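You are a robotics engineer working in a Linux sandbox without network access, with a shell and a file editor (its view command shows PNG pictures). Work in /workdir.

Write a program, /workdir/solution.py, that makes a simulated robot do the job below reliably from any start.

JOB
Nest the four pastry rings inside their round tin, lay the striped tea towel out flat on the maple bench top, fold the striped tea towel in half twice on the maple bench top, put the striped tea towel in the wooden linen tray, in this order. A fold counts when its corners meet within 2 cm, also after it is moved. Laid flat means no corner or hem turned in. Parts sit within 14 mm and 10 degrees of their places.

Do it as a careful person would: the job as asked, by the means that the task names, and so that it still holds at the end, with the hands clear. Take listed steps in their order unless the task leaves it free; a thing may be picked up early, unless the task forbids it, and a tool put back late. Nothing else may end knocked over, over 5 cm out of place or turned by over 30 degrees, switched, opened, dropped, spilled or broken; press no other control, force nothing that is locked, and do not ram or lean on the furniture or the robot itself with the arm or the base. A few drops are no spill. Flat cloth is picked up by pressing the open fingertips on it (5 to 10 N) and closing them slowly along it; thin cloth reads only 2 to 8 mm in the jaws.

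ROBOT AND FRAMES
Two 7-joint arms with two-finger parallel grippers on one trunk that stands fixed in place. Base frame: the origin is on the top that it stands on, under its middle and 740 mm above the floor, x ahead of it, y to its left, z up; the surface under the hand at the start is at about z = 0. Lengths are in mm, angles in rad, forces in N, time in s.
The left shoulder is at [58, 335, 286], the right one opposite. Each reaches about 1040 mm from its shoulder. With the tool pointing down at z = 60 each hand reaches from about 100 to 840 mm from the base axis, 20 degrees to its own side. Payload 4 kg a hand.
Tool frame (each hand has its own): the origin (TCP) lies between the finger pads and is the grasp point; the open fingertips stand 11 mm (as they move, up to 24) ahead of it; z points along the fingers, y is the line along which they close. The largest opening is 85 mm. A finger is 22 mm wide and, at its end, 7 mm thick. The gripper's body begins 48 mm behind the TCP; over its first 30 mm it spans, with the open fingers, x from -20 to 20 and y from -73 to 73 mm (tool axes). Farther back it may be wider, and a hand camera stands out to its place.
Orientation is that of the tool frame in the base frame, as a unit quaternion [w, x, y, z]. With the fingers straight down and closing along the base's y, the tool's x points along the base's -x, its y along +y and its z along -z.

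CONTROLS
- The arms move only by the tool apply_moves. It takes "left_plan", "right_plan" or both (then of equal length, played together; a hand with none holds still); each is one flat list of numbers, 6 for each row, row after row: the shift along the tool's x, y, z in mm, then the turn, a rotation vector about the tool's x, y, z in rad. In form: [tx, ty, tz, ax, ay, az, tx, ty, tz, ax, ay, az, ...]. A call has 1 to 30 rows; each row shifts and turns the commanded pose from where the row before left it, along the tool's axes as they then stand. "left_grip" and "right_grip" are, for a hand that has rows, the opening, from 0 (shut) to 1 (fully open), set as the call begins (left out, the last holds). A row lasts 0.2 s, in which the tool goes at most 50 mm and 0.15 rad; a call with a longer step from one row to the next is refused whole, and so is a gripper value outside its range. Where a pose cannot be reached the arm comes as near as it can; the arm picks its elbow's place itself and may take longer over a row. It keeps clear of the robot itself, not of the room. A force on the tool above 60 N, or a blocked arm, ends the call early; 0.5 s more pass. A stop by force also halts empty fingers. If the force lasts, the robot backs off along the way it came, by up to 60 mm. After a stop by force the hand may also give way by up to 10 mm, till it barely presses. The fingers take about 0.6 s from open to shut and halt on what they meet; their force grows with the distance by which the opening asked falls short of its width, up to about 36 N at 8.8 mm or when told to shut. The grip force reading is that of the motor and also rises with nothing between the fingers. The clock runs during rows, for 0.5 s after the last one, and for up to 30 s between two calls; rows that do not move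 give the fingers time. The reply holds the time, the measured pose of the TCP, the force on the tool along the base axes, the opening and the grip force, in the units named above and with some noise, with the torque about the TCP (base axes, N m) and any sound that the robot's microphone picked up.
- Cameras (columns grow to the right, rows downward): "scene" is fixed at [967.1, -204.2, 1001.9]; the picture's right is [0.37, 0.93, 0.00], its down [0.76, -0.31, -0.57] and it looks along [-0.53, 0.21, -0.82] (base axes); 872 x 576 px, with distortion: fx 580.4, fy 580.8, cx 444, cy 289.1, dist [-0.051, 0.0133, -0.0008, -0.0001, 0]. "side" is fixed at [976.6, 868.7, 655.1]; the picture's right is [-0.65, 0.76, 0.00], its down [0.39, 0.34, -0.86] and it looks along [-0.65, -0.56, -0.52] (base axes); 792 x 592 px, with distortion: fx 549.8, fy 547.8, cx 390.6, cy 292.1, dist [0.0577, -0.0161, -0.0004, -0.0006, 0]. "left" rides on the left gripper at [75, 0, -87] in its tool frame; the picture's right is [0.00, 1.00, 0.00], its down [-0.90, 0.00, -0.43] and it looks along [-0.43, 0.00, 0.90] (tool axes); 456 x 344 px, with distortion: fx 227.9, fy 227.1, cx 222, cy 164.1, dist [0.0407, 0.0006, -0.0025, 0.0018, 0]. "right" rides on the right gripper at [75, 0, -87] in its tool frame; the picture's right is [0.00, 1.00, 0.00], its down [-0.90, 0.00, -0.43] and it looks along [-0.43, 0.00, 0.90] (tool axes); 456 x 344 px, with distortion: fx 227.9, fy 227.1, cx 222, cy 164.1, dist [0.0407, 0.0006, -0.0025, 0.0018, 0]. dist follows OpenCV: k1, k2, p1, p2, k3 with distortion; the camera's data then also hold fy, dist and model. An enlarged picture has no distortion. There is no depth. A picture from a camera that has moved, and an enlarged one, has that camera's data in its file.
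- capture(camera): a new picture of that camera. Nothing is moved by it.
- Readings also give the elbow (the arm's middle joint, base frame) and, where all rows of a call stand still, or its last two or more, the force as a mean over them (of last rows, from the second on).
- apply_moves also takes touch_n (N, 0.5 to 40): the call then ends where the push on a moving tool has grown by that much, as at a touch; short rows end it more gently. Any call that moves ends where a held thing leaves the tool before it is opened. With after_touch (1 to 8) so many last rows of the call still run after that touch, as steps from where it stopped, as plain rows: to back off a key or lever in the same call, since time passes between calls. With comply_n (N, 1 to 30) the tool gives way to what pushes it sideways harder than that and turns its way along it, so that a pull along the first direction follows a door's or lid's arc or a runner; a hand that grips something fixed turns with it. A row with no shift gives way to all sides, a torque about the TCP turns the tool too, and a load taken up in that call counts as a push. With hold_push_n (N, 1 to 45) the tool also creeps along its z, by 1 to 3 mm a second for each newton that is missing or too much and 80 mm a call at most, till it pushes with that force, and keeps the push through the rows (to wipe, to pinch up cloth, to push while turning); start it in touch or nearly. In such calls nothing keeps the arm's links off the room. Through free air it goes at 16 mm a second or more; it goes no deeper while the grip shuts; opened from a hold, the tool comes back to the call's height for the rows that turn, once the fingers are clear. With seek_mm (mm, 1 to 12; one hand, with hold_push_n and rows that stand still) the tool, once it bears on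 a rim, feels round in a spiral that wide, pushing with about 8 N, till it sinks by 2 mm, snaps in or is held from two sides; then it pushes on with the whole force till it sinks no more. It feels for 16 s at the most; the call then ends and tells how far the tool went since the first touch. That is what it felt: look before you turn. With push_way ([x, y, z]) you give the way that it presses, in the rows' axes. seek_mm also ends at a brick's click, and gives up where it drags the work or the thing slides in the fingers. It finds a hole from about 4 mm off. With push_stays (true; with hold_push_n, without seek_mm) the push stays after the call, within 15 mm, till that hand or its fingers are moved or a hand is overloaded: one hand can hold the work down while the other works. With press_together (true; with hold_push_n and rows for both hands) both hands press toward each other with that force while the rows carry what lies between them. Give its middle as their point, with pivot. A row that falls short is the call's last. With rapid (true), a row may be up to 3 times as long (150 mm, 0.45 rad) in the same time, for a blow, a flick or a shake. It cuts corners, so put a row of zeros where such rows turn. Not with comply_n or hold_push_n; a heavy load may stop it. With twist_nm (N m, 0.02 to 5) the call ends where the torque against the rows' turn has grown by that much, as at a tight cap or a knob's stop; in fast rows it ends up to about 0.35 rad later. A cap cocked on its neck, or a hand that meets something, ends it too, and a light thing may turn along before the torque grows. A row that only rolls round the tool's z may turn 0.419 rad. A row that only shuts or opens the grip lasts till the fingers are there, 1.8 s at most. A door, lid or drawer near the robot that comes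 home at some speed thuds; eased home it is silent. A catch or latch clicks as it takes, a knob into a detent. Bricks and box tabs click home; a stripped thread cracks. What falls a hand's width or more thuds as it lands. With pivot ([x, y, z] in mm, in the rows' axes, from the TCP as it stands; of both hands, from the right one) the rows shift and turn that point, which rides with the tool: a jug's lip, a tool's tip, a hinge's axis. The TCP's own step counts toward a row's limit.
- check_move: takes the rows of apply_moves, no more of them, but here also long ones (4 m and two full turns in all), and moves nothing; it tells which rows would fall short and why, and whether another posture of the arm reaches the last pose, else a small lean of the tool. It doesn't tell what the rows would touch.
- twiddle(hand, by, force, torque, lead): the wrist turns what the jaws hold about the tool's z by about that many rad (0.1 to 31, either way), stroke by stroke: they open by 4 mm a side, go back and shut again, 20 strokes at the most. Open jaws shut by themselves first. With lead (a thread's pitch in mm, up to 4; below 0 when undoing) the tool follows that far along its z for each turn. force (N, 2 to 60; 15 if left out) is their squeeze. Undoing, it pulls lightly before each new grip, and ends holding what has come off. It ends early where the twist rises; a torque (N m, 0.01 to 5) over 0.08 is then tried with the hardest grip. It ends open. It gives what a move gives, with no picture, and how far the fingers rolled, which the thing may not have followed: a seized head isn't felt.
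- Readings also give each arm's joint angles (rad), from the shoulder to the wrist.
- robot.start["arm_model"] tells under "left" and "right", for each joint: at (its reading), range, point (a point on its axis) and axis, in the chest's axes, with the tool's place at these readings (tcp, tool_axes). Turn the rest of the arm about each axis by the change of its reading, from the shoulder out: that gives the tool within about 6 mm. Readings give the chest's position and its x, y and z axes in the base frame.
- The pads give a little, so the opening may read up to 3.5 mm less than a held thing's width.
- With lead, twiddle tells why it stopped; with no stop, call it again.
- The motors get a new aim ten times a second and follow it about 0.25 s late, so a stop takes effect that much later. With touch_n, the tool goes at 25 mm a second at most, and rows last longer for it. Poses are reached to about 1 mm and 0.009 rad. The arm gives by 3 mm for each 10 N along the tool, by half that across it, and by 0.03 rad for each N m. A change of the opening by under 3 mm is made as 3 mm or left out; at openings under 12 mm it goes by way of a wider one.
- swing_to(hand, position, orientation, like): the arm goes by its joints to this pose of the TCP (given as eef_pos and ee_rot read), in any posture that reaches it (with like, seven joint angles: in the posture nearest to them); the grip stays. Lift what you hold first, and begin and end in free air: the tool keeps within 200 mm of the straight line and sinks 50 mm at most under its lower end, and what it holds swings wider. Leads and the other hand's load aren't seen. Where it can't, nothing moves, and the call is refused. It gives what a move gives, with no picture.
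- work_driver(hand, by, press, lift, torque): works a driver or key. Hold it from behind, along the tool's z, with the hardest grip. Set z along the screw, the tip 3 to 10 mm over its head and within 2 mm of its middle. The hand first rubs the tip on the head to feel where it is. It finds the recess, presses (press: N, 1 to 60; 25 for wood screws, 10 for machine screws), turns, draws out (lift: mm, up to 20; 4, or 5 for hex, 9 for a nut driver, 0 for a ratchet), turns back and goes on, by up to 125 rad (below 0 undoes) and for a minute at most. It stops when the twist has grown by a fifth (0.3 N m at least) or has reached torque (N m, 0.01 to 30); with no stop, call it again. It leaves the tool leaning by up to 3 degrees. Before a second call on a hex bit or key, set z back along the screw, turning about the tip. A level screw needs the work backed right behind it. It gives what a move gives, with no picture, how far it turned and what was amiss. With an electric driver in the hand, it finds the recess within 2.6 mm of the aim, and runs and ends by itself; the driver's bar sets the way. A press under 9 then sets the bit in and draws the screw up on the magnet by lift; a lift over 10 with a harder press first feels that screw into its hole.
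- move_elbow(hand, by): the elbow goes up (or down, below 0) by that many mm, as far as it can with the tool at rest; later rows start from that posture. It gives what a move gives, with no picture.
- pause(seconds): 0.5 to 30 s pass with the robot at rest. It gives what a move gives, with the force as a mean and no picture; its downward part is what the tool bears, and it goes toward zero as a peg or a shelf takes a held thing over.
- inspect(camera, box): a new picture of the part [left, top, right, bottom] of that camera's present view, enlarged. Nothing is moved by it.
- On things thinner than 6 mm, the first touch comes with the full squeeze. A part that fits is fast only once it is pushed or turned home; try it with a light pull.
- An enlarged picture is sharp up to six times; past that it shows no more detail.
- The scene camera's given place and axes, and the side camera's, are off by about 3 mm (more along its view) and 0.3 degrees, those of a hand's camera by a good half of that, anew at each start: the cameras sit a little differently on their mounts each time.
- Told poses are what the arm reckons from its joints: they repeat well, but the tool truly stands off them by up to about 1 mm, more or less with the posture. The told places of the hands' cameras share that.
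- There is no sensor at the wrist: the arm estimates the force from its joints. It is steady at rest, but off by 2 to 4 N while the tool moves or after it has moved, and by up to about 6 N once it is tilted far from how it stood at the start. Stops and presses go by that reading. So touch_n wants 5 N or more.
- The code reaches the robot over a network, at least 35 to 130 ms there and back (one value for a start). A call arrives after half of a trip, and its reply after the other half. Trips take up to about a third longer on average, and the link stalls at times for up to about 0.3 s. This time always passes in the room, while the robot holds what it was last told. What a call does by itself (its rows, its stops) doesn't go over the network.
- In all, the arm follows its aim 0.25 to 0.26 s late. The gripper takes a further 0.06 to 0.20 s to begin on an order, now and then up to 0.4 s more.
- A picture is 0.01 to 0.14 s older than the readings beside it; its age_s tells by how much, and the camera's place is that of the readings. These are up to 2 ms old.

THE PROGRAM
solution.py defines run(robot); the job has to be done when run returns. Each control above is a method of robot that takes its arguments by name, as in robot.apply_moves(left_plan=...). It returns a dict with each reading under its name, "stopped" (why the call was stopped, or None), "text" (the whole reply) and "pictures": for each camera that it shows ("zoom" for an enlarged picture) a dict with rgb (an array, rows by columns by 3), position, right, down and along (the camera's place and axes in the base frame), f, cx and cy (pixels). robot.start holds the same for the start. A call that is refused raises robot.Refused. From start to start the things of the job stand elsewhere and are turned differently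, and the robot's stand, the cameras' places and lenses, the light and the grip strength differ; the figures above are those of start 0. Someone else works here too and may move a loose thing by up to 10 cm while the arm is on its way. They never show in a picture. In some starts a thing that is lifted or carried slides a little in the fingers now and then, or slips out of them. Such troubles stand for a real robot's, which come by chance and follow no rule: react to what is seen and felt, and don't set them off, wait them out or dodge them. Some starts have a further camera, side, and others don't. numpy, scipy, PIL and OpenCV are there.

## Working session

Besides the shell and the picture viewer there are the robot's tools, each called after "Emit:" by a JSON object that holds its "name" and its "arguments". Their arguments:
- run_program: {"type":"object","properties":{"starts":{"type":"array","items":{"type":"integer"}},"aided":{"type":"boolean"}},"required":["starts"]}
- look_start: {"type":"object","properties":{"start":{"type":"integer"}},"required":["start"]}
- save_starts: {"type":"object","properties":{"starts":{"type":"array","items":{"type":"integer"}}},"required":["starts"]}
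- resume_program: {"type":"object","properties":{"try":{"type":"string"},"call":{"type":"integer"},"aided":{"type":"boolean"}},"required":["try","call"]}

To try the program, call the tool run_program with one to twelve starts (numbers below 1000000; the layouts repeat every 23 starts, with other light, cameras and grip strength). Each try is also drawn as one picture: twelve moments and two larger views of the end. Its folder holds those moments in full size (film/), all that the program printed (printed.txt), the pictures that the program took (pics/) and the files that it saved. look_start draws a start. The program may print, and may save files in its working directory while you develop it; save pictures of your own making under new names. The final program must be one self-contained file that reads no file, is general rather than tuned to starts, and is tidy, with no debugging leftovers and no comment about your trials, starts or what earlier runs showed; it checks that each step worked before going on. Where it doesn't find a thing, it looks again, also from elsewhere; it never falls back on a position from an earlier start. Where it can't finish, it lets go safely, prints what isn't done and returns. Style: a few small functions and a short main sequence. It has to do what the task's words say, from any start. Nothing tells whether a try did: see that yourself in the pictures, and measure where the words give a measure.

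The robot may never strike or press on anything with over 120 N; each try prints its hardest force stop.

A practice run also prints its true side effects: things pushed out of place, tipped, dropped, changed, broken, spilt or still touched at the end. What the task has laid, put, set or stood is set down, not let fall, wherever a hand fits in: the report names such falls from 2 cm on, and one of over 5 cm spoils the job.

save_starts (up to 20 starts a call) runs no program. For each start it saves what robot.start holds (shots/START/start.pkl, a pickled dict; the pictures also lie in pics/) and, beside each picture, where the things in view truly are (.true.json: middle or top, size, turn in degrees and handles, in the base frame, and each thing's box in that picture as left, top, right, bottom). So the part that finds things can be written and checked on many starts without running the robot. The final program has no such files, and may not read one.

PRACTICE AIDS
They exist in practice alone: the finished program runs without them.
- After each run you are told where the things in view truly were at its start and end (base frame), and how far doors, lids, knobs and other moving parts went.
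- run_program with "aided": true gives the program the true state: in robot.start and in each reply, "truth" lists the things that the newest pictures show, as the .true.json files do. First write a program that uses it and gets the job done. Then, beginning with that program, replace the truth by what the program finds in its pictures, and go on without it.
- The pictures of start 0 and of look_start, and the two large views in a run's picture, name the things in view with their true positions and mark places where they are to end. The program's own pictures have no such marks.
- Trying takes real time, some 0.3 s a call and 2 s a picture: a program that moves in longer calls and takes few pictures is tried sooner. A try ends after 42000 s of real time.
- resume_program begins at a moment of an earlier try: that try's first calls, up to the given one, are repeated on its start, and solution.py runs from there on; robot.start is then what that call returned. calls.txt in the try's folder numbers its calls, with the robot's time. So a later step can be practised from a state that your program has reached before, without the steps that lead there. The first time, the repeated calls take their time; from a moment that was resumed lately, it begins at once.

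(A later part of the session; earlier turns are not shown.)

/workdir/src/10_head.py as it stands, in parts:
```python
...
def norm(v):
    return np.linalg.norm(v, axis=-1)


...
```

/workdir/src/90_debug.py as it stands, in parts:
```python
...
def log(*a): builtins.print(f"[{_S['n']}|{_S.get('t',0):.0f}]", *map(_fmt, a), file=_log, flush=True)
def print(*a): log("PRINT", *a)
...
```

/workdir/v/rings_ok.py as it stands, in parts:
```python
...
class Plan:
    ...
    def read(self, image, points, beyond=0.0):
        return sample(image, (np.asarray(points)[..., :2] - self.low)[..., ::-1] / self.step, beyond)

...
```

Emit:
{"name": "run_program", "arguments": {"starts": [4,11,18,19,20,21,22,3,12,16,2,6], "aided": true}}

```text
start 4: the program ran to its end; ended at 418 s after 290 calls; force stops 1, the hardest at 94 N; side effects: striped towel is still touched; picture: runs/020_start4/film.png
truly, at the start (base frame, mm): shallow round tin middle [491.0, 571.0, 17.0], turned -113.0 degrees; red pastry ring middle [337.0, 591.0, 24.0], turned 91.0 degrees; yellow pastry ring middle [435.0, 313.0, 14.0], turned -169.0 degrees; green pastry ring middle [285.0, 456.0, 24.0], turned 48.0 degrees; blue pastry ring middle [372.0, 468.0, 24.0], turned -177.0 degrees; striped tea towel middle [410.0, 94.0, 22.0], its own corners [[411.0, 135.0, 1.0], [314.0, 7.0, 1.0], [442.0, 38.0, 35.0], [549.0, 206.0, 2.0]], 20% lying open; maple bench top top [182.0, 130.0, 0.0], turned 90.0 degrees; wooden linen tray top [347.0, -270.0, 6.0], turned 105.0 degrees; long drying board middle [402.0, 500.0, 5.0], turned 90.0 degrees; wooden linen tray middle [347.0, -270.0, 15.0], turned 105.0 degrees
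truly, at the end (base frame, mm): shallow round tin middle [491.0, 571.0, 17.0], turned -113.0 degrees; red pastry ring middle [492.0, 570.0, 27.0], turned 78.0 degrees; yellow pastry ring middle [493.0, 571.0, 27.0], turned -141.0 degrees; green pastry ring middle [492.0, 570.0, 27.0], turned 48.0 degrees; blue pastry ring middle [492.0, 570.0, 27.0], turned -172.0 degrees; striped tea towel middle [424.0, 383.0, 152.0], its own corners [[359.0, 407.0, 66.0], [434.0, 319.0, 238.0], [360.0, 359.0, 29.0], [432.0, 386.0, 1.0]], 10% lying open; maple bench top top [182.0, 130.0, 0.0], turned 90.0 degrees; wooden linen tray top [347.0, -293.0, 6.0], turned 104.0 degrees; long drying board middle [402.0, 500.0, 5.0], turned 90.0 degrees; wooden linen tray middle [347.0, -293.0, 15.0], turned 104.0 degrees
<run_path>.Trouble: the right hand did not get to its goal

start 11: the program ran to its end; ended at 479 s after 320 calls; force stops 0; side effects: none; picture: runs/020_start11/film.png
truly, at the start (base frame, mm): shallow round tin middle [510.0, 376.0, 17.0], turned -44.0 degrees; red pastry ring middle [448.0, 524.0, 15.0], turned 176.0 degrees; yellow pastry ring middle [351.0, 255.0, 14.0], turned -152.0 degrees; green pastry ring middle [312.0, 448.0, 24.0], turned -90.0 degrees; blue pastry ring middle [451.0, 211.0, 14.0], turned -89.0 degrees; striped tea towel middle [380.0, -18.0, 21.0], its own corners [[374.0, 23.0, 5.0], [291.0, -113.0, 1.0], [405.0, -75.0, 18.0], [507.0, 107.0, 2.0]], 19% lying open; maple bench top top [182.0, 30.0, 0.0], turned 90.0 degrees; wooden linen tray top [331.0, -372.0, 6.0], turned 79.0 degrees; long drying board middle [402.0, 400.0, 5.0], turned 90.0 degrees
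truly, at the end (base frame, mm): shallow round tin middle [510.0, 376.0, 17.0], turned -44.0 degrees; red pastry ring middle [510.0, 375.0, 27.0], turned 57.0 degrees; yellow pastry ring middle [509.0, 376.0, 27.0], turned -132.0 degrees; green pastry ring middle [512.0, 376.0, 27.0], turned -109.0 degrees; blue pastry ring middle [510.0, 376.0, 27.0], turned -71.0 degrees; striped tea towel middle [342.0, -376.0, 21.0], its own corners [[318.0, -254.0, 16.0], [223.0, -408.0, 7.0], [238.0, -410.0, 11.0], [334.0, -256.0, 27.0]], 21% lying open; maple bench top top [182.0, 30.0, 0.0], turned 90.0 degrees; wooden linen tray top [330.0, -380.0, 6.0], turned 78.0 degrees; wooden linen tray middle [330.0, -380.0, 15.0], turned 78.0 degrees; long drying board middle [402.0, 400.0, 5.0], turned 90.0 degrees

start 18: the program ran to its end; ended at 436 s after 306 calls; force stops 0; side effects: none; picture: runs/020_start18/film.png
truly, at the start (base frame, mm): shallow round tin middle [514.0, 453.0, 17.0], turned -152.0 degrees; red pastry ring middle [389.0, 571.0, 24.0], turned 55.0 degrees; yellow pastry ring middle [414.0, 388.0, 14.0], turned -3.0 degrees; green pastry ring middle [504.0, 603.0, 21.0], turned -45.0 degrees; blue pastry ring middle [405.0, 456.0, 24.0], turned -94.0 degrees; striped tea towel middle [343.0, 176.0, 22.0], its own corners [[353.0, 207.0, 1.0], [237.0, 103.0, 2.0], [345.0, 110.0, 31.0], [495.0, 275.0, 1.0]], 20% lying open; maple bench top top [182.0, 130.0, 0.0], turned 90.0 degrees; wooden linen tray top [337.0, -253.0, 6.0], turned 93.0 degrees; long drying board middle [413.0, 504.0, 5.0], turned 86.0 degrees; wooden linen tray middle [337.0, -253.0, 15.0], turned 93.0 degrees
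truly, at the end (base frame, mm): shallow round tin middle [514.0, 453.0, 17.0], turned -152.0 degrees; red pastry ring middle [514.0, 454.0, 27.0], turned 34.0 degrees; yellow pastry ring middle [513.0, 453.0, 27.0], turned 93.0 degrees; green pastry ring middle [514.0, 452.0, 27.0], turned -63.0 degrees; blue pastry ring middle [515.0, 453.0, 27.0], turned -99.0 degrees; striped tea towel middle [349.0, -266.0, 18.0], its own corners [[396.0, -144.0, 7.0], [265.0, -343.0, 10.0], [263.0, -368.0, 7.0], [391.0, -142.0, 7.0]], 23% lying open; maple bench top top [182.0, 130.0, 0.0], turned 90.0 degrees; wooden linen tray top [336.0, -254.0, 6.0], turned 94.0 degrees; long drying board middle [413.0, 504.0, 5.0], turned 86.0 degrees; wooden linen tray middle [336.0, -254.0, 15.0], turned 94.0 degrees

start 19: the program ran to its end; ended at 490 s after 325 calls; force stops 0; side effects: none; picture: runs/020_start19/film.png
truly, at the start (base frame, mm): shallow round tin middle [470.0, 417.0, 17.0], turned 149.0 degrees; red pastry ring middle [379.0, 444.0, 24.0], turned -94.0 degrees; yellow pastry ring middle [420.0, 308.0, 24.0], turned 23.0 degrees; green pastry ring middle [319.0, 489.0, 24.0], turned 44.0 degrees; blue pastry ring middle [332.0, 259.0, 14.0], turned 150.0 degrees; striped tea towel middle [304.0, 80.0, 22.0], its own corners [[316.0, 95.0, 1.0], [234.0, -25.0, 6.0], [315.0, 11.0, 36.0], [430.0, 224.0, 2.0]], 22% lying open; wooden linen tray top [330.0, -404.0, 6.0], turned 84.0 degrees; long drying board middle [381.0, 393.0, 5.0], turned 86.0 degrees
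truly, at the end (base frame, mm): shallow round tin middle [470.0, 417.0, 17.0], turned 149.0 degrees; red pastry ring middle [470.0, 418.0, 27.0], turned -79.0 degrees; yellow pastry ring middle [470.0, 418.0, 27.0], turned 39.0 degrees; green pastry ring middle [470.0, 418.0, 27.0], turned 24.0 degrees; blue pastry ring middle [469.0, 418.0, 27.0], turned 177.0 degrees; striped tea towel middle [347.0, -419.0, 21.0], its own corners [[405.0, -311.0, 12.0], [263.0, -439.0, 7.0], [296.0, -462.0, 44.0], [358.0, -329.0, 7.0]], 21% lying open; maple bench top top [182.0, 30.0, 0.0], turned 90.0 degrees; wooden linen tray top [330.0, -404.0, 6.0], turned 84.0 degrees; wooden linen tray middle [330.0, -404.0, 15.0], turned 84.0 degrees; long drying board middle [381.0, 393.0, 5.0], turned 86.0 degrees

start 20: the program ran to its end; ended at 417 s after 287 calls; force stops 0; side effects: none; picture: runs/020_start20/film.png
truly, at the start (base frame, mm): shallow round tin middle [520.0, 518.0, 17.0], turned 69.0 degrees; red pastry ring middle [478.0, 418.0, 24.0], turned -129.0 degrees; yellow pastry ring middle [352.0, 333.0, 14.0], turned 151.0 degrees; green pastry ring middle [400.0, 591.0, 24.0], turned 84.0 degrees; blue pastry ring middle [385.0, 483.0, 24.0], turned 178.0 degrees; striped tea towel middle [346.0, 102.0, 22.0], its own corners [[347.0, 133.0, 1.0], [231.0, 35.0, 1.0], [334.0, 22.0, 20.0], [497.0, 190.0, 1.0]], 21% lying open; maple bench top top [182.0, 130.0, 0.0], turned 90.0 degrees; wooden linen tray top [364.0, -298.0, 6.0], turned 81.0 degrees; long drying board middle [414.0, 508.0, 5.0], turned 92.0 degrees; wooden linen tray middle [364.0, -298.0, 15.0], turned 81.0 degrees
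truly, at the end (base frame, mm): shallow round tin middle [520.0, 518.0, 17.0], turned 69.0 degrees; red pastry ring middle [519.0, 516.0, 27.0], turned -122.0 degrees; yellow pastry ring middle [520.0, 517.0, 27.0], turned 172.0 degrees; green pastry ring middle [519.0, 517.0, 27.0], turned 68.0 degrees; blue pastry ring middle [520.0, 517.0, 27.0], turned 170.0 degrees; striped tea towel middle [370.0, -303.0, 21.0], its own corners [[312.0, -377.0, 9.0], [299.0, -328.0, 7.0], [332.0, -334.0, 7.0], [310.0, -364.0, 9.0]], 18% lying open; maple bench top top [182.0, 130.0, 0.0], turned 90.0 degrees; wooden linen tray top [364.0, -298.0, 6.0], turned 81.0 degrees; wooden linen tray middle [364.0, -298.0, 15.0], turned 81.0 degrees; long drying board middle [414.0, 508.0, 5.0], turned 92.0 degrees
truly, parts that move: small pan clasp turns from 0 (shut) to 90 (open) degrees: 90 at the start, 90 to 90 on the way, 90 at the end; cream bakery box right lid wing turns from 90 (shut) to 0 (open) degrees: 0 at the start, 0 to 0 on the way, 0 at the end; cream bakery box lid flap turns from 90 (shut) to 0 (open) degrees: 0 at the start, 0 to 0 on the way, 0 at the end; cream bakery box lid turns from 90 (shut) to 0 (open) degrees: 0 at the start, 0 to 0 on the way, 0 at the end; cream bakery box right back ear turns from 90 (shut) to 0 (open) degrees: 0 at the start, 0 to 0 on the way, 0 at the end; cream bakery box back wall turns from 90 (shut) to 0 (open) degrees: -0 at the start, -0 to -0 on the way, -0 at the end; cream bakery box right side turns from 90 (shut) to 0 (open) degrees: 0 at the start, 0 to 0 on the way, 0 at the end; cream bakery box right front ear turns from 90 (shut) to 0 (open) degrees: -0 at the start, -0 to -0 on the way, -0 at the end

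start 21: the program ran to its end; ended at 449 s after 308 calls; force stops 0; side effects: none; picture: runs/020_start21/film.png
truly, at the start (base frame, mm): shallow round tin middle [458.0, 466.0, 17.0], turned -95.0 degrees; red pastry ring middle [383.0, 442.0, 24.0], turned -87.0 degrees; yellow pastry ring middle [346.0, 192.0, 14.0], turned -30.0 degrees; green pastry ring middle [298.0, 436.0, 24.0], turned -87.0 degrees; blue pastry ring middle [436.0, 282.0, 20.0], turned 126.0 degrees; striped tea towel middle [361.0, 32.0, 25.0], its own corners [[361.0, 60.0, 3.0], [263.0, -42.0, 1.0], [363.0, -25.0, 42.0], [490.0, 148.0, 2.0]], 20% lying open; maple bench top top [182.0, 30.0, 0.0], turned 90.0 degrees; wooden linen tray top [333.0, -361.0, 6.0], turned 78.0 degrees; long drying board middle [390.0, 392.0, 5.0], turned 93.0 degrees
truly, at the end (base frame, mm): shallow round tin middle [458.0, 466.0, 17.0], turned -95.0 degrees; red pastry ring middle [456.0, 466.0, 27.0], turned -87.0 degrees; yellow pastry ring middle [458.0, 467.0, 27.0], turned 14.0 degrees; green pastry ring middle [458.0, 466.0, 27.0], turned -93.0 degrees; blue pastry ring middle [457.0, 466.0, 27.0], turned 62.0 degrees; striped tea towel middle [347.0, -370.0, 21.0], its own corners [[400.0, -256.0, 13.0], [256.0, -420.0, 18.0], [304.0, -454.0, 11.0], [349.0, -251.0, 7.0]], 20% lying open; maple bench top top [182.0, 30.0, 0.0], turned 90.0 degrees; wooden linen tray top [333.0, -363.0, 6.0], turned 78.0 degrees; wooden linen tray middle [333.0, -363.0, 15.0], turned 78.0 degrees; long drying board middle [390.0, 392.0, 5.0], turned 93.0 degrees
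truly, parts that move: small pan clasp turns from 0 (shut) to 90 (open) degrees: 90 at the start, 90 to 90 on the way, 90 at the end; cream bakery box lid flap turns from 90 (shut) to 0 (open) degrees: 0 at the start, 0 to 0 on the way, 0 at the end; cream bakery box right lid wing turns from 90 (shut) to 0 (open) degrees: 0 at the start, 0 to 0 on the way, 0 at the end; cream bakery box right back ear turns from 90 (shut) to 0 (open) degrees: 0 at the start, 0 to 0 on the way, 0 at the end; cream bakery box lid turns from 90 (shut) to 0 (open) degrees: 0 at the start, 0 to 0 on the way, 0 at the end; cream bakery box back wall turns from 90 (shut) to 0 (open) degrees: -0 at the start, -0 to -0 on the way, -0 at the end; cream bakery box right side turns from 90 (shut) to 0 (open) degrees: 0 at the start, 0 to 0 on the way, 0 at the end; cream bakery box right front ear turns from 90 (shut) to 0 (open) degrees: -0 at the start, -0 to -0 on the way, -0 at the end

start 22: the program ran to its end; ended at 383 s after 269 calls; force stops 0; side effects: striped towel is still touched; picture: runs/020_start22/film.png
truly, at the start (base frame, mm): shallow round tin middle [508.0, 513.0, 17.0], turned 87.0 degrees; red pastry ring middle [411.0, 540.0, 24.0], turned -99.0 degrees; yellow pastry ring middle [339.0, 469.0, 24.0], turned -70.0 degrees; green pastry ring middle [358.0, 603.0, 21.0], turned 163.0 degrees; blue pastry ring middle [373.0, 383.0, 21.0], turned 68.0 degrees; striped tea towel middle [361.0, 181.0, 24.0], its own corners [[351.0, 211.0, 1.0], [263.0, 95.0, 1.0], [372.0, 109.0, 34.0], [483.0, 313.0, 2.0]], 20% lying open; wooden linen tray top [330.0, -294.0, 6.0], turned 94.0 degrees; long drying board middle [408.0, 490.0, 5.0], turned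 81.0 degrees
truly, at the end (base frame, mm): shallow round tin middle [508.0, 513.0, 17.0], turned 87.0 degrees; red pastry ring middle [508.0, 512.0, 27.0], turned -62.0 degrees; yellow pastry ring middle [510.0, 512.0, 27.0], turned -119.0 degrees; green pastry ring middle [508.0, 512.0, 27.0], turned 142.0 degrees; blue pastry ring middle [509.0, 513.0, 27.0], turned 31.0 degrees; striped tea towel middle [383.0, 87.0, 8.0], its own corners [[461.0, -25.0, 3.0], [438.0, -44.0, 2.0], [462.0, -18.0, 1.0], [473.0, 1.0, 5.0]], 25% lying open; maple bench top top [182.0, 130.0, 0.0], turned 90.0 degrees; wooden linen tray top [330.0, -294.0, 6.0], turned 94.0 degrees; cream bakery box right side middle [315.0, 68.0, -308.0], turned to 0.0 degrees (shut 90.0, open 0.0); cream bakery box right back ear middle [315.0, 166.0, -308.0], turned to 0.0 degrees (shut 90.0, open 0.0); long drying board middle [408.0, 490.0, 5.0], turned 81.0 degrees; cream bakery box right front ear middle [315.0, -32.0, -308.0], turned to -0.0 degrees (shut 90.0, open 0.0); cream bakery box middle [212.0, 68.0, -308.0], turned 0.0 degrees; wooden linen tray middle [330.0, -294.0, 15.0], turned 94.0 degrees; cream bakery box back wall middle [212.0, 167.0, -308.0], turned to -0.0 degrees (shut 90.0, open 0.0); cream bakery box front wall middle [212.0, -30.0, -308.0], turned to -0.0 degrees (shut 90.0, open 0.0)
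truly, parts that move: small pan clasp turns from 0 (shut) to 90 (open) degrees: 90 at the start, 90 to 90 on the way, 90 at the end; cream bakery box lid flap turns from 90 (shut) to 0 (open) degrees: 0 at the start, 0 to 0 on the way, 0 at the end; cream bakery box right lid wing turns from 90 (shut) to 0 (open) degrees: 0 at the start, 0 to 0 on the way, 0 at the end; cream bakery box lid turns from 90 (shut) to 0 (open) degrees: 0 at the start, 0 to 0 on the way, 0 at the end; cream bakery box right back ear turns from 90 (shut) to 0 (open) degrees: 0 at the start, 0 to 0 on the way, 0 at the end; cream bakery box right side turns from 90 (shut) to 0 (open) degrees: 0 at the start, 0 to 0 on the way, 0 at the end; cream bakery box back wall turns from 90 (shut) to 0 (open) degrees: -0 at the start, -0 to -0 on the way, -0 at the end; cream bakery box right front ear turns from 90 (shut) to 0 (open) degrees: -0 at the start, -0 to -0 on the way, -0 at the end
<run_path>.Trouble: the fingers did not get hold of the folded towel

start 3: the program ran to its end; ended at 481 s after 317 calls; force stops 0; side effects: none; picture: runs/020_start3/film.png
truly, at the start (base frame, mm): shallow round tin middle [533.0, 329.0, 17.0], turned 106.0 degrees; red pastry ring middle [485.0, 396.0, 24.0], turned -169.0 degrees; yellow pastry ring middle [331.0, 336.0, 24.0], turned -83.0 degrees; green pastry ring middle [509.0, 477.0, 24.0], turned 119.0 degrees; blue pastry ring middle [433.0, 296.0, 22.0], turned -126.0 degrees; striped tea towel middle [380.0, 98.0, 22.0], its own corners [[372.0, 127.0, 1.0], [280.0, 16.0, 1.0], [387.0, 29.0, 32.0], [499.0, 230.0, 2.0]], 21% lying open; maple bench top top [182.0, 30.0, 0.0], turned 90.0 degrees; wooden linen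 tray top [332.0, -360.0, 6.0], turned 77.0 degrees; long drying board middle [419.0, 397.0, 5.0], turned 97.0 degrees
truly, at the end (base frame, mm): shallow round tin middle [534.0, 329.0, 17.0], turned 106.0 degrees; red pastry ring middle [533.0, 329.0, 27.0], turned -102.0 degrees; yellow pastry ring middle [533.0, 328.0, 27.0], turned -84.0 degrees; green pastry ring middle [534.0, 329.0, 27.0], turned 101.0 degrees; blue pastry ring middle [533.0, 329.0, 27.0], turned -30.0 degrees; striped tea towel middle [351.0, -365.0, 22.0], its own corners [[429.0, -303.0, 7.0], [217.0, -373.0, 7.0], [227.0, -395.0, 11.0], [340.0, -288.0, 12.0]], 21% lying open; maple bench top top [182.0, 30.0, 0.0], turned 90.0 degrees; wooden linen tray top [332.0, -361.0, 6.0], turned 76.0 degrees; wooden linen tray middle [332.0, -361.0, 15.0], turned 76.0 degrees; long drying board middle [419.0, 397.0, 5.0], turned 97.0 degrees
truly, parts that move: small pan clasp turns from 0 (shut) to 90 (open) degrees: 90 at the start, 90 to 90 on the way, 90 at the end; cream bakery box lid flap turns from 90 (shut) to 0 (open) degrees: 0 at the start, 0 to 0 on the way, 0 at the end; cream bakery box right lid wing turns from 90 (shut) to 0 (open) degrees: 0 at the start, 0 to 0 on the way, 0 at the end; cream bakery box lid turns from 90 (shut) to 0 (open) degrees: 0 at the start, 0 to 0 on the way, 0 at the end; cream bakery box right back ear turns from 90 (shut) to 0 (open) degrees: 0 at the start, 0 to 0 on the way, 0 at the end; cream bakery box right front ear turns from 90 (shut) to 0 (open) degrees: -0 at the start, -0 to -0 on the way, -0 at the end; cream bakery box inner wall turns from 90 (shut) to 0 (open) degrees: 0 at the start, 0 to 0 on the way, 0 at the end; cream bakery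 box wall top turns from 90 (shut) to 0 (open) degrees: -0 at the start, -0 to -0 on the way, -0 at the end

start 12: the program ran to its end; ended at 498 s after 325 calls; force stops 0; side effects: none; picture: runs/020_start12/film.png
truly, at the start (base frame, mm): shallow round tin middle [507.0, 499.0, 17.0], turned 167.0 degrees; red pastry ring middle [395.0, 593.0, 24.0], turned -105.0 degrees; yellow pastry ring middle [402.0, 321.0, 14.0], turned 134.0 degrees; green pastry ring middle [335.0, 591.0, 24.0], turned -87.0 degrees; blue pastry ring middle [368.0, 463.0, 24.0], turned -122.0 degrees; striped tea towel middle [374.0, 87.0, 19.0], its own corners [[369.0, 123.0, 1.0], [308.0, -17.0, 1.0], [396.0, 31.0, 22.0], [478.0, 233.0, 2.0]], 20% lying open; maple bench top top [182.0, 130.0, 0.0], turned 90.0 degrees; wooden linen tray top [331.0, -299.0, 6.0], turned 89.0 degrees; long drying board middle [402.0, 500.0, 5.0], turned 90.0 degrees; wooden linen tray middle [331.0, -299.0, 15.0], turned 89.0 degrees
truly, at the end (base frame, mm): shallow round tin middle [507.0, 499.0, 17.0], turned 167.0 degrees; red pastry ring middle [506.0, 499.0, 27.0], turned -101.0 degrees; yellow pastry ring middle [507.0, 499.0, 27.0], turned 156.0 degrees; green pastry ring middle [508.0, 500.0, 27.0], turned -109.0 degrees; blue pastry ring middle [506.0, 500.0, 27.0], turned -124.0 degrees; striped tea towel middle [344.0, -302.0, 21.0], its own corners [[484.0, -241.0, 7.0], [233.0, -361.0, 7.0], [294.0, -372.0, 8.0], [268.0, -181.0, 7.0]], 25% lying open; maple bench top top [182.0, 130.0, 0.0], turned 90.0 degrees; wooden linen tray top [331.0, -299.0, 6.0], turned 89.0 degrees; wooden linen tray middle [331.0, -299.0, 15.0], turned 89.0 degrees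; long drying board middle [402.0, 500.0, 5.0], turned 90.0 degrees
truly, parts that move: small pan clasp turns from 0 (shut) to 90 (open) degrees: 90 at the start, 90 to 90 on the way, 90 at the end; cream bakery box right lid wing turns from 90 (shut) to 0 (open) degrees: 0 at the start, 0 to 0 on the way, 0 at the end; cream bakery box right back ear turns from 90 (shut) to 0 (open) degrees: 0 at the start, 0 to 0 on the way, 0 at the end; cream bakery box lid flap turns from 90 (shut) to 0 (open) degrees: 0 at the start, 0 to 0 on the way, 0 at the end; cream bakery box lid turns from 90 (shut) to 0 (open) degrees: 0 at the start, 0 to 0 on the way, 0 at the end; cream bakery box back wall turns from 90 (shut) to 0 (open) degrees: -0 at the start, -0 to -0 on the way, -0 at the end; cream bakery box right side turns from 90 (shut) to 0 (open) degrees: 0 at the start, 0 to 0 on the way, 0 at the end; cream bakery box right front ear turns from 90 (shut) to 0 (open) degrees: -0 at the start, -0 to -0 on the way, -0 at the end

start 16: the program ran to its end; ended at 473 s after 322 calls; force stops 0; side effects: none; picture: runs/020_start16/film.png
truly, at the start (base frame, mm): shallow round tin middle [441.0, 631.0, 17.0], turned -177.0 degrees; red pastry ring middle [464.0, 482.0, 24.0], turned 76.0 degrees; yellow pastry ring middle [342.0, 415.0, 20.0], turned 106.0 degrees; green pastry ring middle [294.0, 567.0, 24.0], turned -79.0 degrees; blue pastry ring middle [395.0, 489.0, 24.0], turned -79.0 degrees; striped tea towel middle [323.0, 188.0, 23.0], its own corners [[332.0, 223.0, 1.0], [259.0, 82.0, 2.0], [349.0, 130.0, 31.0], [436.0, 328.0, 2.0]], 20% lying open; maple bench top top [182.0, 180.0, 0.0], turned 90.0 degrees; wooden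 linen tray top [360.0, -210.0, 6.0], turned 102.0 degrees; long drying board middle [391.0, 537.0, 5.0], turned 101.0 degrees; wooden linen tray middle [360.0, -210.0, 15.0], turned 102.0 degrees
truly, at the end (base frame, mm): shallow round tin middle [441.0, 631.0, 17.0], turned -177.0 degrees; red pastry ring middle [441.0, 632.0, 27.0], turned 116.0 degrees; yellow pastry ring middle [441.0, 632.0, 27.0], turned 128.0 degrees; green pastry ring middle [441.0, 632.0, 27.0], turned -86.0 degrees; blue pastry ring middle [440.0, 631.0, 27.0], turned -65.0 degrees; striped tea towel middle [374.0, -226.0, 21.0], its own corners [[425.0, -128.0, 20.0], [268.0, -301.0, 11.0], [259.0, -317.0, 7.0], [377.0, -148.0, 7.0]], 21% lying open; maple bench top top [182.0, 180.0, 0.0], turned 90.0 degrees; wooden linen tray top [359.0, -214.0, 6.0], turned 102.0 degrees; long drying board middle [391.0, 537.0, 5.0], turned 101.0 degrees; wooden linen tray middle [359.0, -214.0, 15.0], turned 102.0 degrees
truly, parts that move: small pan clasp turns from 0 (shut) to 90 (open) degrees: 90 at the start, 90 to 90 on the way, 90 at the end; cream bakery box right lid wing turns from 90 (shut) to 0 (open) degrees: 0 at the start, 0 to 0 on the way, 0 at the end; cream bakery box lid flap turns from 90 (shut) to 0 (open) degrees: 0 at the start, 0 to 0 on the way, 0 at the end; cream bakery box lid turns from 90 (shut) to 0 (open) degrees: 0 at the start, 0 to 0 on the way, 0 at the end; cream bakery box right back ear turns from 90 (shut) to 0 (open) degrees: 0 at the start, 0 to 0 on the way, 0 at the end; cream bakery box right front ear turns from 90 (shut) to 0 (open) degrees: -0 at the start, -0 to -0 on the way, -0 at the end; cream bakery box inner wall turns from 90 (shut)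 to 0 (open) degrees: 0 at the start, 0 to 0 on the way, 0 at the end; cream bakery box wall top turns from 90 (shut) to 0 (open) degrees: -0 at the start, -0 to -0 on the way, -0 at the end

start 2: the program ran to its end; ended at 474 s after 323 calls; force stops 0; side effects: none; picture: runs/020_start2/film.png
truly, at the start (base frame, mm): shallow round tin middle [544.0, 508.0, 16.0], turned -163.0 degrees; red pastry ring middle [349.0, 565.0, 24.0], turned 66.0 degrees; yellow pastry ring middle [352.0, 317.0, 14.0], turned 0.0 degrees; green pastry ring middle [455.0, 568.0, 24.0], turned 174.0 degrees; blue pastry ring middle [302.0, 387.0, 20.0], turned 4.0 degrees; striped tea towel middle [325.0, 169.0, 21.0], its own corners [[327.0, 208.0, 1.0], [250.0, 66.0, 1.0], [356.0, 114.0, 28.0], [439.0, 319.0, 2.0]], 21% lying open; maple bench top top [182.0, 130.0, 0.0], turned 90.0 degrees; wooden linen tray top [372.0, -275.0, 6.0], turned 107.0 degrees; long drying board middle [402.0, 500.0, 5.0], turned 90.0 degrees; wooden linen tray middle [372.0, -275.0, 15.0], turned 107.0 degrees
truly, at the end (base frame, mm): shallow round tin middle [511.0, 508.0, 17.0], turned -163.0 degrees; red pastry ring middle [511.0, 506.0, 27.0], turned 49.0 degrees; yellow pastry ring middle [511.0, 507.0, 27.0], turned 69.0 degrees; green pastry ring middle [512.0, 508.0, 27.0], turned -143.0 degrees; blue pastry ring middle [513.0, 507.0, 27.0], turned -55.0 degrees; striped tea towel middle [380.0, -263.0, 15.0], its own corners [[326.0, -380.0, 9.0], [316.0, -360.0, 13.0], [304.0, -389.0, 7.0], [353.0, -392.0, 13.0]], 25% lying open; maple bench top top [182.0, 130.0, 0.0], turned 90.0 degrees; wooden linen tray top [373.0, -277.0, 6.0], turned 106.0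 degrees; wooden linen tray middle [373.0, -277.0, 15.0], turned 106.0 degrees; long drying board middle [402.0, 500.0, 5.0], turned 90.0 degrees
truly, parts that move: cream bakery box right lid wing turns from 90 (shut) to 0 (open) degrees: 0 at the start, 0 to 0 on the way, 0 at the end; cream bakery box right back ear turns from 90 (shut) to 0 (open) degrees: 0 at the start, 0 to 0 on the way, 0 at the end; cream bakery box right side turns from 90 (shut) to 0 (open) degrees: 0 at the start, 0 to 0 on the way, 0 at the end; cream bakery box right front ear turns from 90 (shut) to 0 (open) degrees: -0 at the start, -0 to -0 on the way, -0 at the end

start 6: the program ran to its end; ended at 461 s after 301 calls; force stops 0; side effects: none; picture: runs/020_start6/film.png
truly, at the start (base frame, mm): shallow round tin middle [525.0, 359.0, 17.0], turned 51.0 degrees; red pastry ring middle [503.0, 475.0, 24.0], turned 75.0 degrees; yellow pastry ring middle [424.0, 257.0, 14.0], turned 148.0 degrees; green pastry ring middle [291.0, 371.0, 24.0], turned 67.0 degrees; blue pastry ring middle [403.0, 344.0, 24.0], turned -90.0 degrees; striped tea towel middle [392.0, 94.0, 22.0], its own corners [[398.0, 135.0, 1.0], [319.0, -7.0, 1.0], [425.0, 41.0, 26.0], [500.0, 243.0, 2.0]], 21% lying open; maple bench top top [182.0, 30.0, 0.0], turned 90.0 degrees; wooden linen tray top [346.0, -391.0, 6.0], turned 93.0 degrees; long drying board middle [408.0, 392.0, 5.0], turned 90.0 degrees
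truly, at the end (base frame, mm): shallow round tin middle [525.0, 359.0, 17.0], turned 51.0 degrees; red pastry ring middle [524.0, 359.0, 27.0], turned 60.0 degrees; yellow pastry ring middle [525.0, 359.0, 27.0], turned -144.0 degrees; green pastry ring middle [526.0, 360.0, 27.0], turned 60.0 degrees; blue pastry ring middle [525.0, 359.0, 27.0], turned -89.0 degrees; striped tea towel middle [350.0, -401.0, 21.0], its own corners [[426.0, -291.0, 7.0], [244.0, -435.0, 11.0], [282.0, -430.0, 10.0], [305.0, -284.0, 12.0]], 21% lying open; maple bench top top [182.0, 30.0, 0.0], turned 90.0 degrees; wooden linen tray top [346.0, -391.0, 6.0], turned 93.0 degrees; wooden linen tray middle [346.0, -391.0, 15.0], turned 93.0 degrees; long drying board middle [408.0, 392.0, 5.0], turned 90.0 degrees
```

```bash
cd /workdir; cat > dev/sum2.py <<'E'
import sys,re,glob
run=sys.argv[1]; frm=sys.argv[2] if len(sys.argv)>2 else 'STAGE room'; to=sys.argv[3] if len(sys.argv)>3 else 'zzz'; only=sys.argv[4].split(',') if len(sys.argv)>4 else None
for f in sorted(glob.glob(f'/workdir/runs/{run}_start*/log.txt'),key=lambda f:int(re.findall(r'start(\d+)',f)[0])):
    s=re.findall(r'start(\d+)',f)[0]
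    if only and s not in only: continue
    on=False; out=[]
    for l in open(f):
        l=l.strip(); m=re.match(r'\[(\d+)\|(\d+)\] (.*)',l)
        if not m: continue
        n,t,b=m.groups()
        if b.startswith('gap'): out.append(b[4:])
        if frm in b: on=True
        if to in b: out.append(f'@{t}'); break
        if not on: continue
        if b.startswith('STEP') and 'stretch' not in b: out.append('|'+b[5:].replace('take_','').replace('lay_','').replace('_into_place',''))
        elif b.startswith('span'): out.append(b.split('.')[0])
        elif b.startswith('PINCH'): out.append(re.sub(r'/\d+','',b[6:]).strip())
        elif b.startswith('SEEN'):
            g=re.match(r'SEEN open (\S+) top (\S+) area (\S+) miss (\S+) len (\S+) pairs (\S+) all (\S+) T (\S+) S (\S+)',b)
            if not g: continue
            if frm=='STAGE room': out.append(f'#{n} o{g[1]}'+(f' m{g[4]} l{g[5]}' if float(g[3])>0.9 else ''))
            else: out.append(f'\n   #{n} o{g[1]} top{g[2]} l{g[5]} p{g[6]} a{g[7]} {g[8]}')
        elif b.startswith('HANG'): out.append('hang z'+str([c[2] for c in eval(b[5:])]).replace(' ',''))
        elif b.startswith(('PRINT','CHECK')): out.append('!'+b[6:90])
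        elif b.startswith('STAGE crease'): out.append(b[12:])
        elif 'out of reach' in b: out.append('REACH:'+re.findall(r'\(row \d+: ([^;(]*)',b)[0])
        elif 'swing_to' in b: out.append('SWING')
        elif b.startswith('real'): out.append(b)
    print(s+':',' '.join(out))
E
python3 dev/sum2.py 020 "STAGE room" "STAGE flat"
```

```text
2: {3:[48,8],0:[60,12],hem:16,one:0} SWING #149 o0.21 |diagonal l2>2.4 #163 o0.26 r11>4.3 |long_hem span 407 #178 o0.45 #184 o0.49 r8>1.9 |inward span 370 #203 o0.96 m[1,16,5,2] l[336,423,324,468] l9>1.9 r8>2.4 |outward span 400 #222 o0.85 |draw #228 o0.99 m[8,2,4,6] l[335,474,334,475] @311
3: {3:[56,8],0:[56,8],hem:16,one:0} #132 o0.21 |diagonal l7>2.4 #146 o0.19 r6>4.3 |long_hem span 421 #161 o0.41 #166 o0.42 r5>0.0 r11>2.4 |inward span 346 #195 o0.84 l8>1.9 r9>2.9 |outward span 402 #214 o0.84 |draw #220 o1.0 m[5,3,8,8] l[334,469,336,471] @320
4: {3:[48,8],0:[70,12],hem:16,one:0} #149 o0.2 |diagonal l7>2.5 #163 o0.28 r6>3.2 |long_hem span 444 #178 o0.47 #183 o0.52 r6>1.5 |inward span 363 #202 o0.95 m[1,8,3,3] l[336,422,311,467] l8>0.0 r8>2.5 l9>2.5 |outward span 388 #231 o0.79 |draw #237 o1.0 m[4,18,4,7] l[335,458,333,467] |draw #243 o0.98 m[4,23,5,7] l[329,465,333,466] l8>0.0 r8>2.5 l10>2.8 |outward !the towel slipped out of the fingers |set_cloth_down #272 o0.21 |diagonal l8>3.2 #288 o0.11 !stopped in row 17 (right hand): the force on the tool passed its limit at 94 N (the  |set_cloth_down real 2951.27
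6: {3:[56,8],0:[56,8],hem:16,one:1} #124 o0.21 |diagonal l8>2.3 #138 o0.26 r9>3.2 |long_hem span 437 #153 o0.48 #159 o0.52 r8>0.0 r11>2.3 |inward span 359 #188 o0.91 m[3,6,19,4] l[345,406,290,472] l9>2.1 r9>2.3 |outward span 406 #207 o0.85 |draw #213 o1.0 m[8,4,3,4] l[334,473,335,470] |draw #219 o0.98 m[7,5,2,3] l[334,473,333,470] @319
11: {3:[56,8],0:[70,12],hem:16,one:1} #154 o0.19 |diagonal l8>2.3 #168 o0.28 r7>3.5 |long_hem span 466 #183 o0.5 #189 o0.54 r5>2.3 |inward span 366 #208 o0.96 m[0,12,26,3] l[335,426,318,467] l10>2.3 r8>2.3 |outward span 397 #227 o0.84 |draw #233 o0.99 m[5,5,7,3] l[335,469,335,468] @330
12: {3:[56,8],0:[70,12],hem:16,one:0} #123 o0.2 |diagonal l9>2.3 #137 o0.25 r9>3.3 |long_hem span 411 #152 o0.46 #158 o0.5 r9>2.0 |inward span 364 #177 o0.96 m[1,12,8,5] l[333,424,324,474] l7>0.0 r9>2.6 l12>2.6 jam |outward span 397 #208 o0.79 |draw #214 o0.95 m[3,14,4,6] l[320,426,332,474] l10>2.3 r10>2.3 |outward span 414 #233 o0.83 |draw #239 o1.0 m[2,3,5,3] l[333,475,333,468] @353
16: {3:[56,8],0:[60,12],hem:16,one:1} #131 o0.2 |diagonal l7>2.4 #145 o0.27 r7>3.6 |long_hem span 474 #160 o0.41 #166 o0.44 r8>2.0 |inward span 370 #185 o0.98 m[2,18,10,5] l[332,442,324,472] l10>0.0 r9>2.8 l12>2.4 jam |outward span 403 #216 o0.78 |draw #222 o0.98 m[1,2,3,4] l[332,469,334,466] @299
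18: {3:[66,8],0:[56,8],hem:16,one:0} #131 o0.2 |diagonal l8>2.5 #145 o0.2 r13>3.6 |long_hem span 417 #160 o0.42 #165 o0.44 r8>1.7 |inward span 362 #184 o0.86 l8>2.5 r6>2.5 |outward span 390 #203 o0.81 |draw #209 o1.0 m[3,9,2,7] l[338,468,336,471] @278
19: {3:[48,8],0:[70,8],hem:16,one:1} #124 o0.22 |diagonal l8>2.3 #138 o0.2 r11>3.0 |long_hem span 461 #153 o0.43 #159 o0.47 r8>1.9 |inward span 378 #178 o0.97 m[3,11,11,6] l[336,425,327,473] |draw #184 o0.97 m[2,8,7,6] l[332,433,336,474] l8>2.3 r9>1.5 |outward span 410 #203 o0.87 |draw #209 o0.99 m[5,12,5,10] l[338,446,336,475] l10>2.3 r8>3.0 |outward span 404 #228 o0.81 |draw #234 o0.99 m[1,8,6,14] l[334,466,333,475] @338
20: {3:[66,8],0:[56,8],hem:16,one:0} #123 o0.21 |diagonal l6>2.4 #137 o0.19 r10>4.0 |long_hem span 461 #152 o0.47 #158 o0.58 r10>2.4 |inward span 359 #177 o0.96 m[1,19,9,6] l[330,433,323,473] l7>2.0 r10>2.9 |outward span 406 #196 o0.85 |draw #202 o0.99 m[4,6,5,8] l[335,469,333,474] @275
21: {3:[48,8],0:[70,12],hem:16,one:1} #133 o0.2 |diagonal l8>2.4 #147 o0.22 r10>3.2 |long_hem span 434 #162 o0.51 #168 o0.56 r7>2.0 |inward span 386 #187 o0.91 m[1,15,0,5] l[342,427,306,475] l10>2.4 r8>2.4 |outward span 406 #206 o0.85 |draw #212 o0.99 m[2,3,3,6] l[334,471,336,473] @287
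22: {3:[56,8],0:[70,8],hem:16,one:0} #124 o0.2 |diagonal l8>2.3 #138 o0.27 r10>3.5 |long_hem span 398 #153 o0.48 #159 o0.53 r10>2.0 |inward span 384 #178 o0.95 m[2,17,9,2] l[332,432,323,471] l10>2.3 r9>2.3 |outward span 399 #197 o0.83 |draw #203 o0.99 m[5,1,8,3] l[331,472,334,467] @273
```

```bash
cd /workdir; python3 dev/sum2.py 020 "STAGE flat" "STAGE folded"
```

```text
2: {3:[48,8],0:[60,12],hem:16,one:0} |fold l6>2.4 r8>2.4 hang z[34,35,35,34] 
   #248 o0.5 top14 l[336,236,333,238] p7,8 a334 [[564,-27,1],[567,-33,4],[233,-38,5],[233,-31,1]] |fold l8>3.5 r8>4.3 jam hang z[34,51,39,34] 
   #270 o0.27 top20 l[164,237,180,231] p22,17 a29 [[480,-16,2],[466,-32,7],[458,-35,1],[474,-28,2]] @386
3: {3:[56,8],0:[56,8],hem:16,one:0} |fold l8>2.9 r9>2.9 hang z[47,56,47,50] 
   #240 o0.51 top16 l[335,225,335,238] p15,7 a336 [[565,-10,1],[560,-24,1],[229,-22,1],[232,-16,1]] |fold l8>2.4 r11>4.3 hang z[33,57,38,34] 
   #260 o0.26 top34 l[167,234,181,242] p34,28 a35 [[478,-16,5],[457,-42,2],[458,-35,2],[473,-11,3]] @389
4: {3:[48,8],0:[70,12],hem:16,one:0}
6: {3:[56,8],0:[56,8],hem:16,one:1} |fold l12>2.8 r8>2.3 hang z[48,49,52,51] 
   #239 o0.5 top14 l[332,234,337,234] p12,10 a339 [[566,-11,1],[558,-17,7],[227,-19,6],[234,-13,1]] |fold l10>2.3 r12>10.3 jamjam hang z[1,52,36,1] 
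   #263 o0.33 top35 l[144,222,146,293] p152,204 a212 [[554,92,1],[461,-27,15],[443,-24,1],[395,174,1]] @394
11: {3:[56,8],0:[70,12],hem:16,one:1} |fold l6>3.2 r8>2.9 hang z[46,49,48,52] 
   #253 o0.48 top24 l[337,222,334,221] p2,20 a333 [[566,-14,1],[567,-16,2],[234,-18,1],[234,2,1]] |fold l13>4.9 r9>4.1 hang z[56,56,55,52] 
   #273 o0.24 top34 l[174,219,167,234] p3,14 a16 [[460,-26,1],[463,-25,2],[447,-25,2],[458,-17,1]] @395
12: {3:[56,8],0:[70,12],hem:16,one:0} |fold l12>11.2 r12>11.6 jamjam hang z[46,31,33,50] 
   #263 o0.53 top15 l[335,245,334,244] p32,25 a341 [[570,-7,1],[564,-38,5],[231,-40,3],[234,-15,1]] |fold l12>4.3 r14>11.2 jamjam hang z[1,51,38,1] 
   #287 o0.29 top37 l[168,237,160,259] p119,185 a188 [[523,74,1],[465,-30,6],[456,-28,1],[443,157,1]] @432
16: {3:[56,8],0:[60,12],hem:16,one:1} |fold l12>11.2 r10>2.8 jamjam hang z[48,31,38,51] 
   #246 o0.52 top17 l[333,231,340,244] p32,20 a345 [[567,-7,1],[558,-38,3],[222,-24,5],[234,-8,1]] |fold l11>4.8 r14>12.4 jamjam hang z[1,49,33,1] 
   #270 o0.3 top34 l[152,244,149,282] p181,117 a181 [[544,132,2],[467,-32,4],[476,-30,1],[497,85,1]] @383
18: {3:[66,8],0:[56,8],hem:16,one:0} |fold l9>2.8 r12>2.5 jamjam hang z[52,50,56,53] 
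   #233 o0.5 top20 l[333,235,336,236] p12,12 a335 [[568,-5,1],[566,-17,1],[233,-15,12],[236,-11,1]] |fold l8>3.1 r6>4.5 hang z[35,54,39,34] 
   #253 o0.27 top33 l[167,252,174,242] p23,16 a31 [[481,-7,2],[467,-25,4],[462,-32,1],[476,-25,2]] @350
19: {3:[48,8],0:[70,8],hem:16,one:1} |fold l7>2.3 r8>2.3 hang z[33,44,32,36] 
   #254 o0.52 top15 l[331,237,337,237] p15,5 a337 [[566,-28,1],[552,-22,3],[229,-32,3],[232,-29,1]] |fold l13>7.6 r14>12.2 jamjam hang z[1,41,52,5] 
   #278 o0.28 top34 l[188,233,162,242] p69,66 a79 [[493,56,1],[474,-10,1],[453,-12,1],[440,53,1]] @412
20: {3:[66,8],0:[56,8],hem:16,one:0} |fold l10>3.5 r10>2.9 hang z[46,50,47,49] 
   #222 o0.5 top22 l[335,236,333,223] p6,5 a339 [[571,-12,1],[567,-17,1],[232,-21,2],[237,-19,1]] |fold l12>4.0 r10>4.8 jam hang z[32,55,35,35] 
   #244 o0.26 top26 l[171,237,176,230] p21,12 a21 [[479,-35,4],[460,-44,4],[465,-37,1],[475,-31,3]] @345
21: {3:[48,8],0:[70,12],hem:16,one:1} |fold l8>2.4 r9>2.4 hang z[32,34,33,35] 
   #232 o0.51 top13 l[331,239,333,239] p9,9 a337 [[565,-28,1],[560,-32,7],[228,-33,7],[230,-27,1]] |fold l12>3.6 r13>12.1 jamjam hang z[1,53,36,1] 
   #256 o0.31 top35 l[146,234,149,282] p144,90 a144 [[542,94,1],[465,-27,6],[472,-22,1],[462,67,1]] @362
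22: {3:[56,8],0:[70,8],hem:16,one:0} |fold l9>2.7 r9>3.1 hang z[50,52,47,46] 
   #223 o0.5 top18 l[331,228,339,236] p20,11 a341 [[568,-11,1],[560,-29,3],[227,-19,3],[234,-11,1]] |fold l9>4.3 r9>3.5 hang z[49,71,39,36] 
   #243 o0.27 top22 l[178,227,172,264] p27,26 a54 [[462,-29,1],[444,-49,1],[457,-23,1],[473,-3,4]] @335
```

```bash
cd /workdir; python3 - <<'E'
import re,glob,numpy as np
for f in sorted(glob.glob('runs/020_start*/log.txt'),key=lambda f:int(re.findall(r'start(\d+)',f)[0])):
    L=open(f).read().split('\n'); s=re.findall(r'start(\d+)',f)[0]; T=None; k=0
    for i,l in enumerate(L):
        if 'SEEN open' in l: T=np.array(eval(re.search(r' T (\S+)',l).group(1)),float)
        if 'STEP fold' in l:
            mv=[x for x in L[i:i+22] if '   mv' in x]; j=next(n for n in range(i,len(L)) if 'HANG' in L[n])
            P=lambda m:[np.array(eval(p)) for p in re.findall(r'[lr](\[-?\d+,-?\d+,-?\d+\])',m)]
            W=lambda m:[p for p in re.findall(r'w([\d.]+/[\d.]+)',m)]
            l_,r_=P(mv[1]); z=[c[2] for c in eval(L[j].split('HANG ')[1])]
            if k==0:
                d=[(round(np.linalg.norm((T[a]-p)[:2])),round(np.linalg.norm((T[b]-p)[:2]))) for p,a,b in((l_,0,1),(r_,3,2))]
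                if T[0,0]<T[3,0]: d='?'
            else:
                d=[(int(T[a,0]-r_[0]),int(r_[0]-T[b,0]),int(r_[1]-(T[a,1]+T[b,1])/2)) for a,b in((1,2),(0,3))]
            print(s,k+1,W(mv[1])[0][:2],d,'z',z,'steps',' '.join(W(m)[1].split('/')[0]+'/'+W(m)[1].split('/')[1].split('.')[0] for m in mv[5:9] if len(W(m))>1)); k+=1
E
python3 dev/sum2.py 020 "STAGE folded" zzz 2,3,11,18,20,22
```

```text
2 1 48 [(233, 231), (235, 239)] z [34, 35, 35, 34] steps 13.5/0 7.6/2 7.3/0 2.4/28
2 2 59 [(166, 168, 17), (163, 168, 11)] z [34, 51, 39, 34] steps 20.0/3 8.4/5 8.1/5 8.1/5
3 1 56 [(233, 227), (229, 237)] z [47, 56, 47, 50] steps 18.0/1 8.9/1 8.9/0 2.9/40
3 2 56 [(161, 170, 10), (166, 167, 0)] z [33, 57, 38, 34] steps 18.7/2 11.3/6 10.8/0 4.3/11
6 1 56 [(232, 230), (232, 239)] z [48, 49, 52, 51] steps 17.9/2 8.5/0 8.5/0 2.3/44
6 2 56 [(158, 173, 12), (166, 166, 6)] z [1, 52, 36, 1] steps 17.7/2 12.4/19 12.4/19 9.2/42
11 1 56 [(234, 229), (236, 233)] z [46, 49, 48, 52] steps 16.5/1 8.4/2 7.2/0 2.9/20
11 2 71 [(166, 167, 14), (165, 167, 3)] z [56, 56, 55, 52] steps 20.9/2 9.3/2 8.7/1 4.1/16
12 1 56 [(233, 233), (228, 242)] z [46, 31, 33, 50] steps 18.2/1 12.5/9 12.5/9 11.6/20
12 2 71 [(162, 171, 18), (168, 168, -10)] z [1, 51, 38, 1] steps 21.4/3 13.5/11 13.5/11 12.9/21
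16 1 56 [(233, 233), (233, 236)] z [48, 31, 38, 51] steps 19.2/2 9.6/1 8.8/1 2.8/21
16 2 62 [(161, 175, 15), (170, 163, -8)] z [1, 49, 33, 1] steps 18.8/2 13.6/13 13.6/12 12.4/21
18 1 67 [(232, 231), (225, 236)] z [52, 50, 56, 53] steps 19.6/1 11.5/11 11.5/11 10.4/29
18 2 56 [(167, 166, 16), (169, 163, 8)] z [35, 54, 39, 34] steps 18.8/3 6.4/4 5.9/2 4.5/30
19 1 49 [(236, 223), (229, 234)] z [33, 44, 32, 36] steps 14.8/1 7.6/2 6.1/0 2.3/20
19 2 72 [(157, 166, 8), (171, 163, 9)] z [1, 41, 52, 5] steps 20.1/2 13.7/11 12.9/10 11.8/19
20 1 66 [(238, 228), (234, 237)] z [46, 50, 47, 49] steps 19.1/1 9.7/2 8.8/1 2.9/10
20 2 56 [(162, 173, 16), (166, 168, 12)] z [32, 55, 35, 35] steps 18.7/2 9.9/4 8.8/1 4.8/15
21 1 48 [(235, 228), (233, 237)] z [32, 34, 33, 35] steps 13.9/1 8.8/2 7.7/0 2.4/18
21 2 71 [(159, 173, 15), (164, 171, 10)] z [1, 53, 36, 1] steps 21.2/3 13.3/13 12.8/13 11.2/26
22 1 57 [(231, 234), (232, 235)] z [50, 52, 47, 46] steps 17.9/1 9.0/2 8.6/0 3.1/15
22 2 71 [(161, 172, 13), (169, 165, 0)] z [49, 71, 39, 36] steps 20.3/1 9.0/3 7.4/0 3.5/19
2: {3:[48,8],0:[60,12],hem:16,one:0}  [56,10,6,1] 0 |crease l11>3.5 r12>4.1 hang z[35,67,34,34] 
   #289 o0.27 top22 l[167,234,182,239] p40,10 a40 [[477,-7,6],[447,-33,4],[472,-25,1],[478,-18,5]]  [56,8,6,0.50] 1 |put_in_tray |crease r12>3.5 hang z[37,58,7,7] 
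   #312 o0.25 top44 l[207,155,224,186] p23,50 a50 [[324,-397,9],[314,-376,12],[303,-406,7],[352,-409,14]] |slide_tray real 3681.70
3: {3:[56,8],0:[56,8],hem:16,one:0}  [56,10,6,1] 0 |crease l12>4.3 r14>8.9 jamjam hang z[1,53,31,1] 
   #283 o0.27 top44 l[158,231,149,251] p106,81 a106 [[499,84,2],[460,-15,5],[476,-17,5],[473,64,9]]  [56,8,6,0.50] 1 |put_in_tray |crease r12>4.8 hang z[7,56,44,11] 
   #306 o0.21 top64 l[159,186,288,134] p222,156 a222 [[425,-346,7],[214,-416,7],[224,-438,12],[337,-330,12]] |slide_tray real 4025.05
11: {3:[56,8],0:[70,12],hem:16,one:1}  [56,8,6,0.50] 0 |crease l12>4.9 r14>10.4 jamjam hang z[4,58,35,1] 
   #296 o0.28 top38 l[101,215,75,242] p111,104 a117 [[516,80,1],[464,-18,1],[474,-9,2],[519,85,1]]  [44,10,6,0] 1 |put_in_tray |crease r10>2.3 hang z[18,45,20,20] 
   #319 o0.21 top59 l[123,187,160,170] p181,182 a189 [[318,-254,16],[223,-408,7],[238,-410,11],[334,-256,27]] real 3497.15
18: {3:[66,8],0:[56,8],hem:16,one:0}  [44,10,6,0] 0 |crease l13>3.1 r13>3.1 hang z[25,64,21,24] 
   #272 o0.28 top17 l[170,231,185,240] p46,5 a46 [[481,-32,4],[443,-58,1],[475,-36,1],[479,-35,4]]  [44,10,6,1] 1 |put_in_tray |crease r13>2.0 hang z[7,32,7,7] 
   #295 o0.23 top56 l[191,165,180,207] p237,258 a259 [[398,-164,7],[269,-363,10],[265,-386,7],[393,-162,7]] |slide_tray real 3188.59
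20: {3:[66,8],0:[56,8],hem:16,one:0}  [44,10,6,0] 0 |crease l13>4.4 r12>4.8 hang z[31,57,16,32] 
   #263 o0.26 top24 l[171,236,172,233] p23,10 a29 [[484,-32,5],[463,-42,3],[486,-25,1],[478,-31,4]]  [44,10,6,1] 1 |put_in_tray |crease r11>3.5 hang z[11,45,9,17] 
   #286 o0.18 top56 l[160,171,132,182] p51,37 a51 [[312,-377,9],[299,-328,7],[332,-334,7],[310,-364,9]] real 3265.32
22: {3:[56,8],0:[70,8],hem:16,one:0}  [56,10,6,1] 0 |crease l15>4.3 r12>3.9 !the fingers did not get hold of the folded towel 
   #257 o0.28 top22 l[173,225,174,265] p29,26 a59 [[464,-27,2],[445,-49,1],[463,-21,1],[477,0,5]]  [56,8,6,0.50] 1 |put_in_tray |crease r14>3.5 real 2949.49
```

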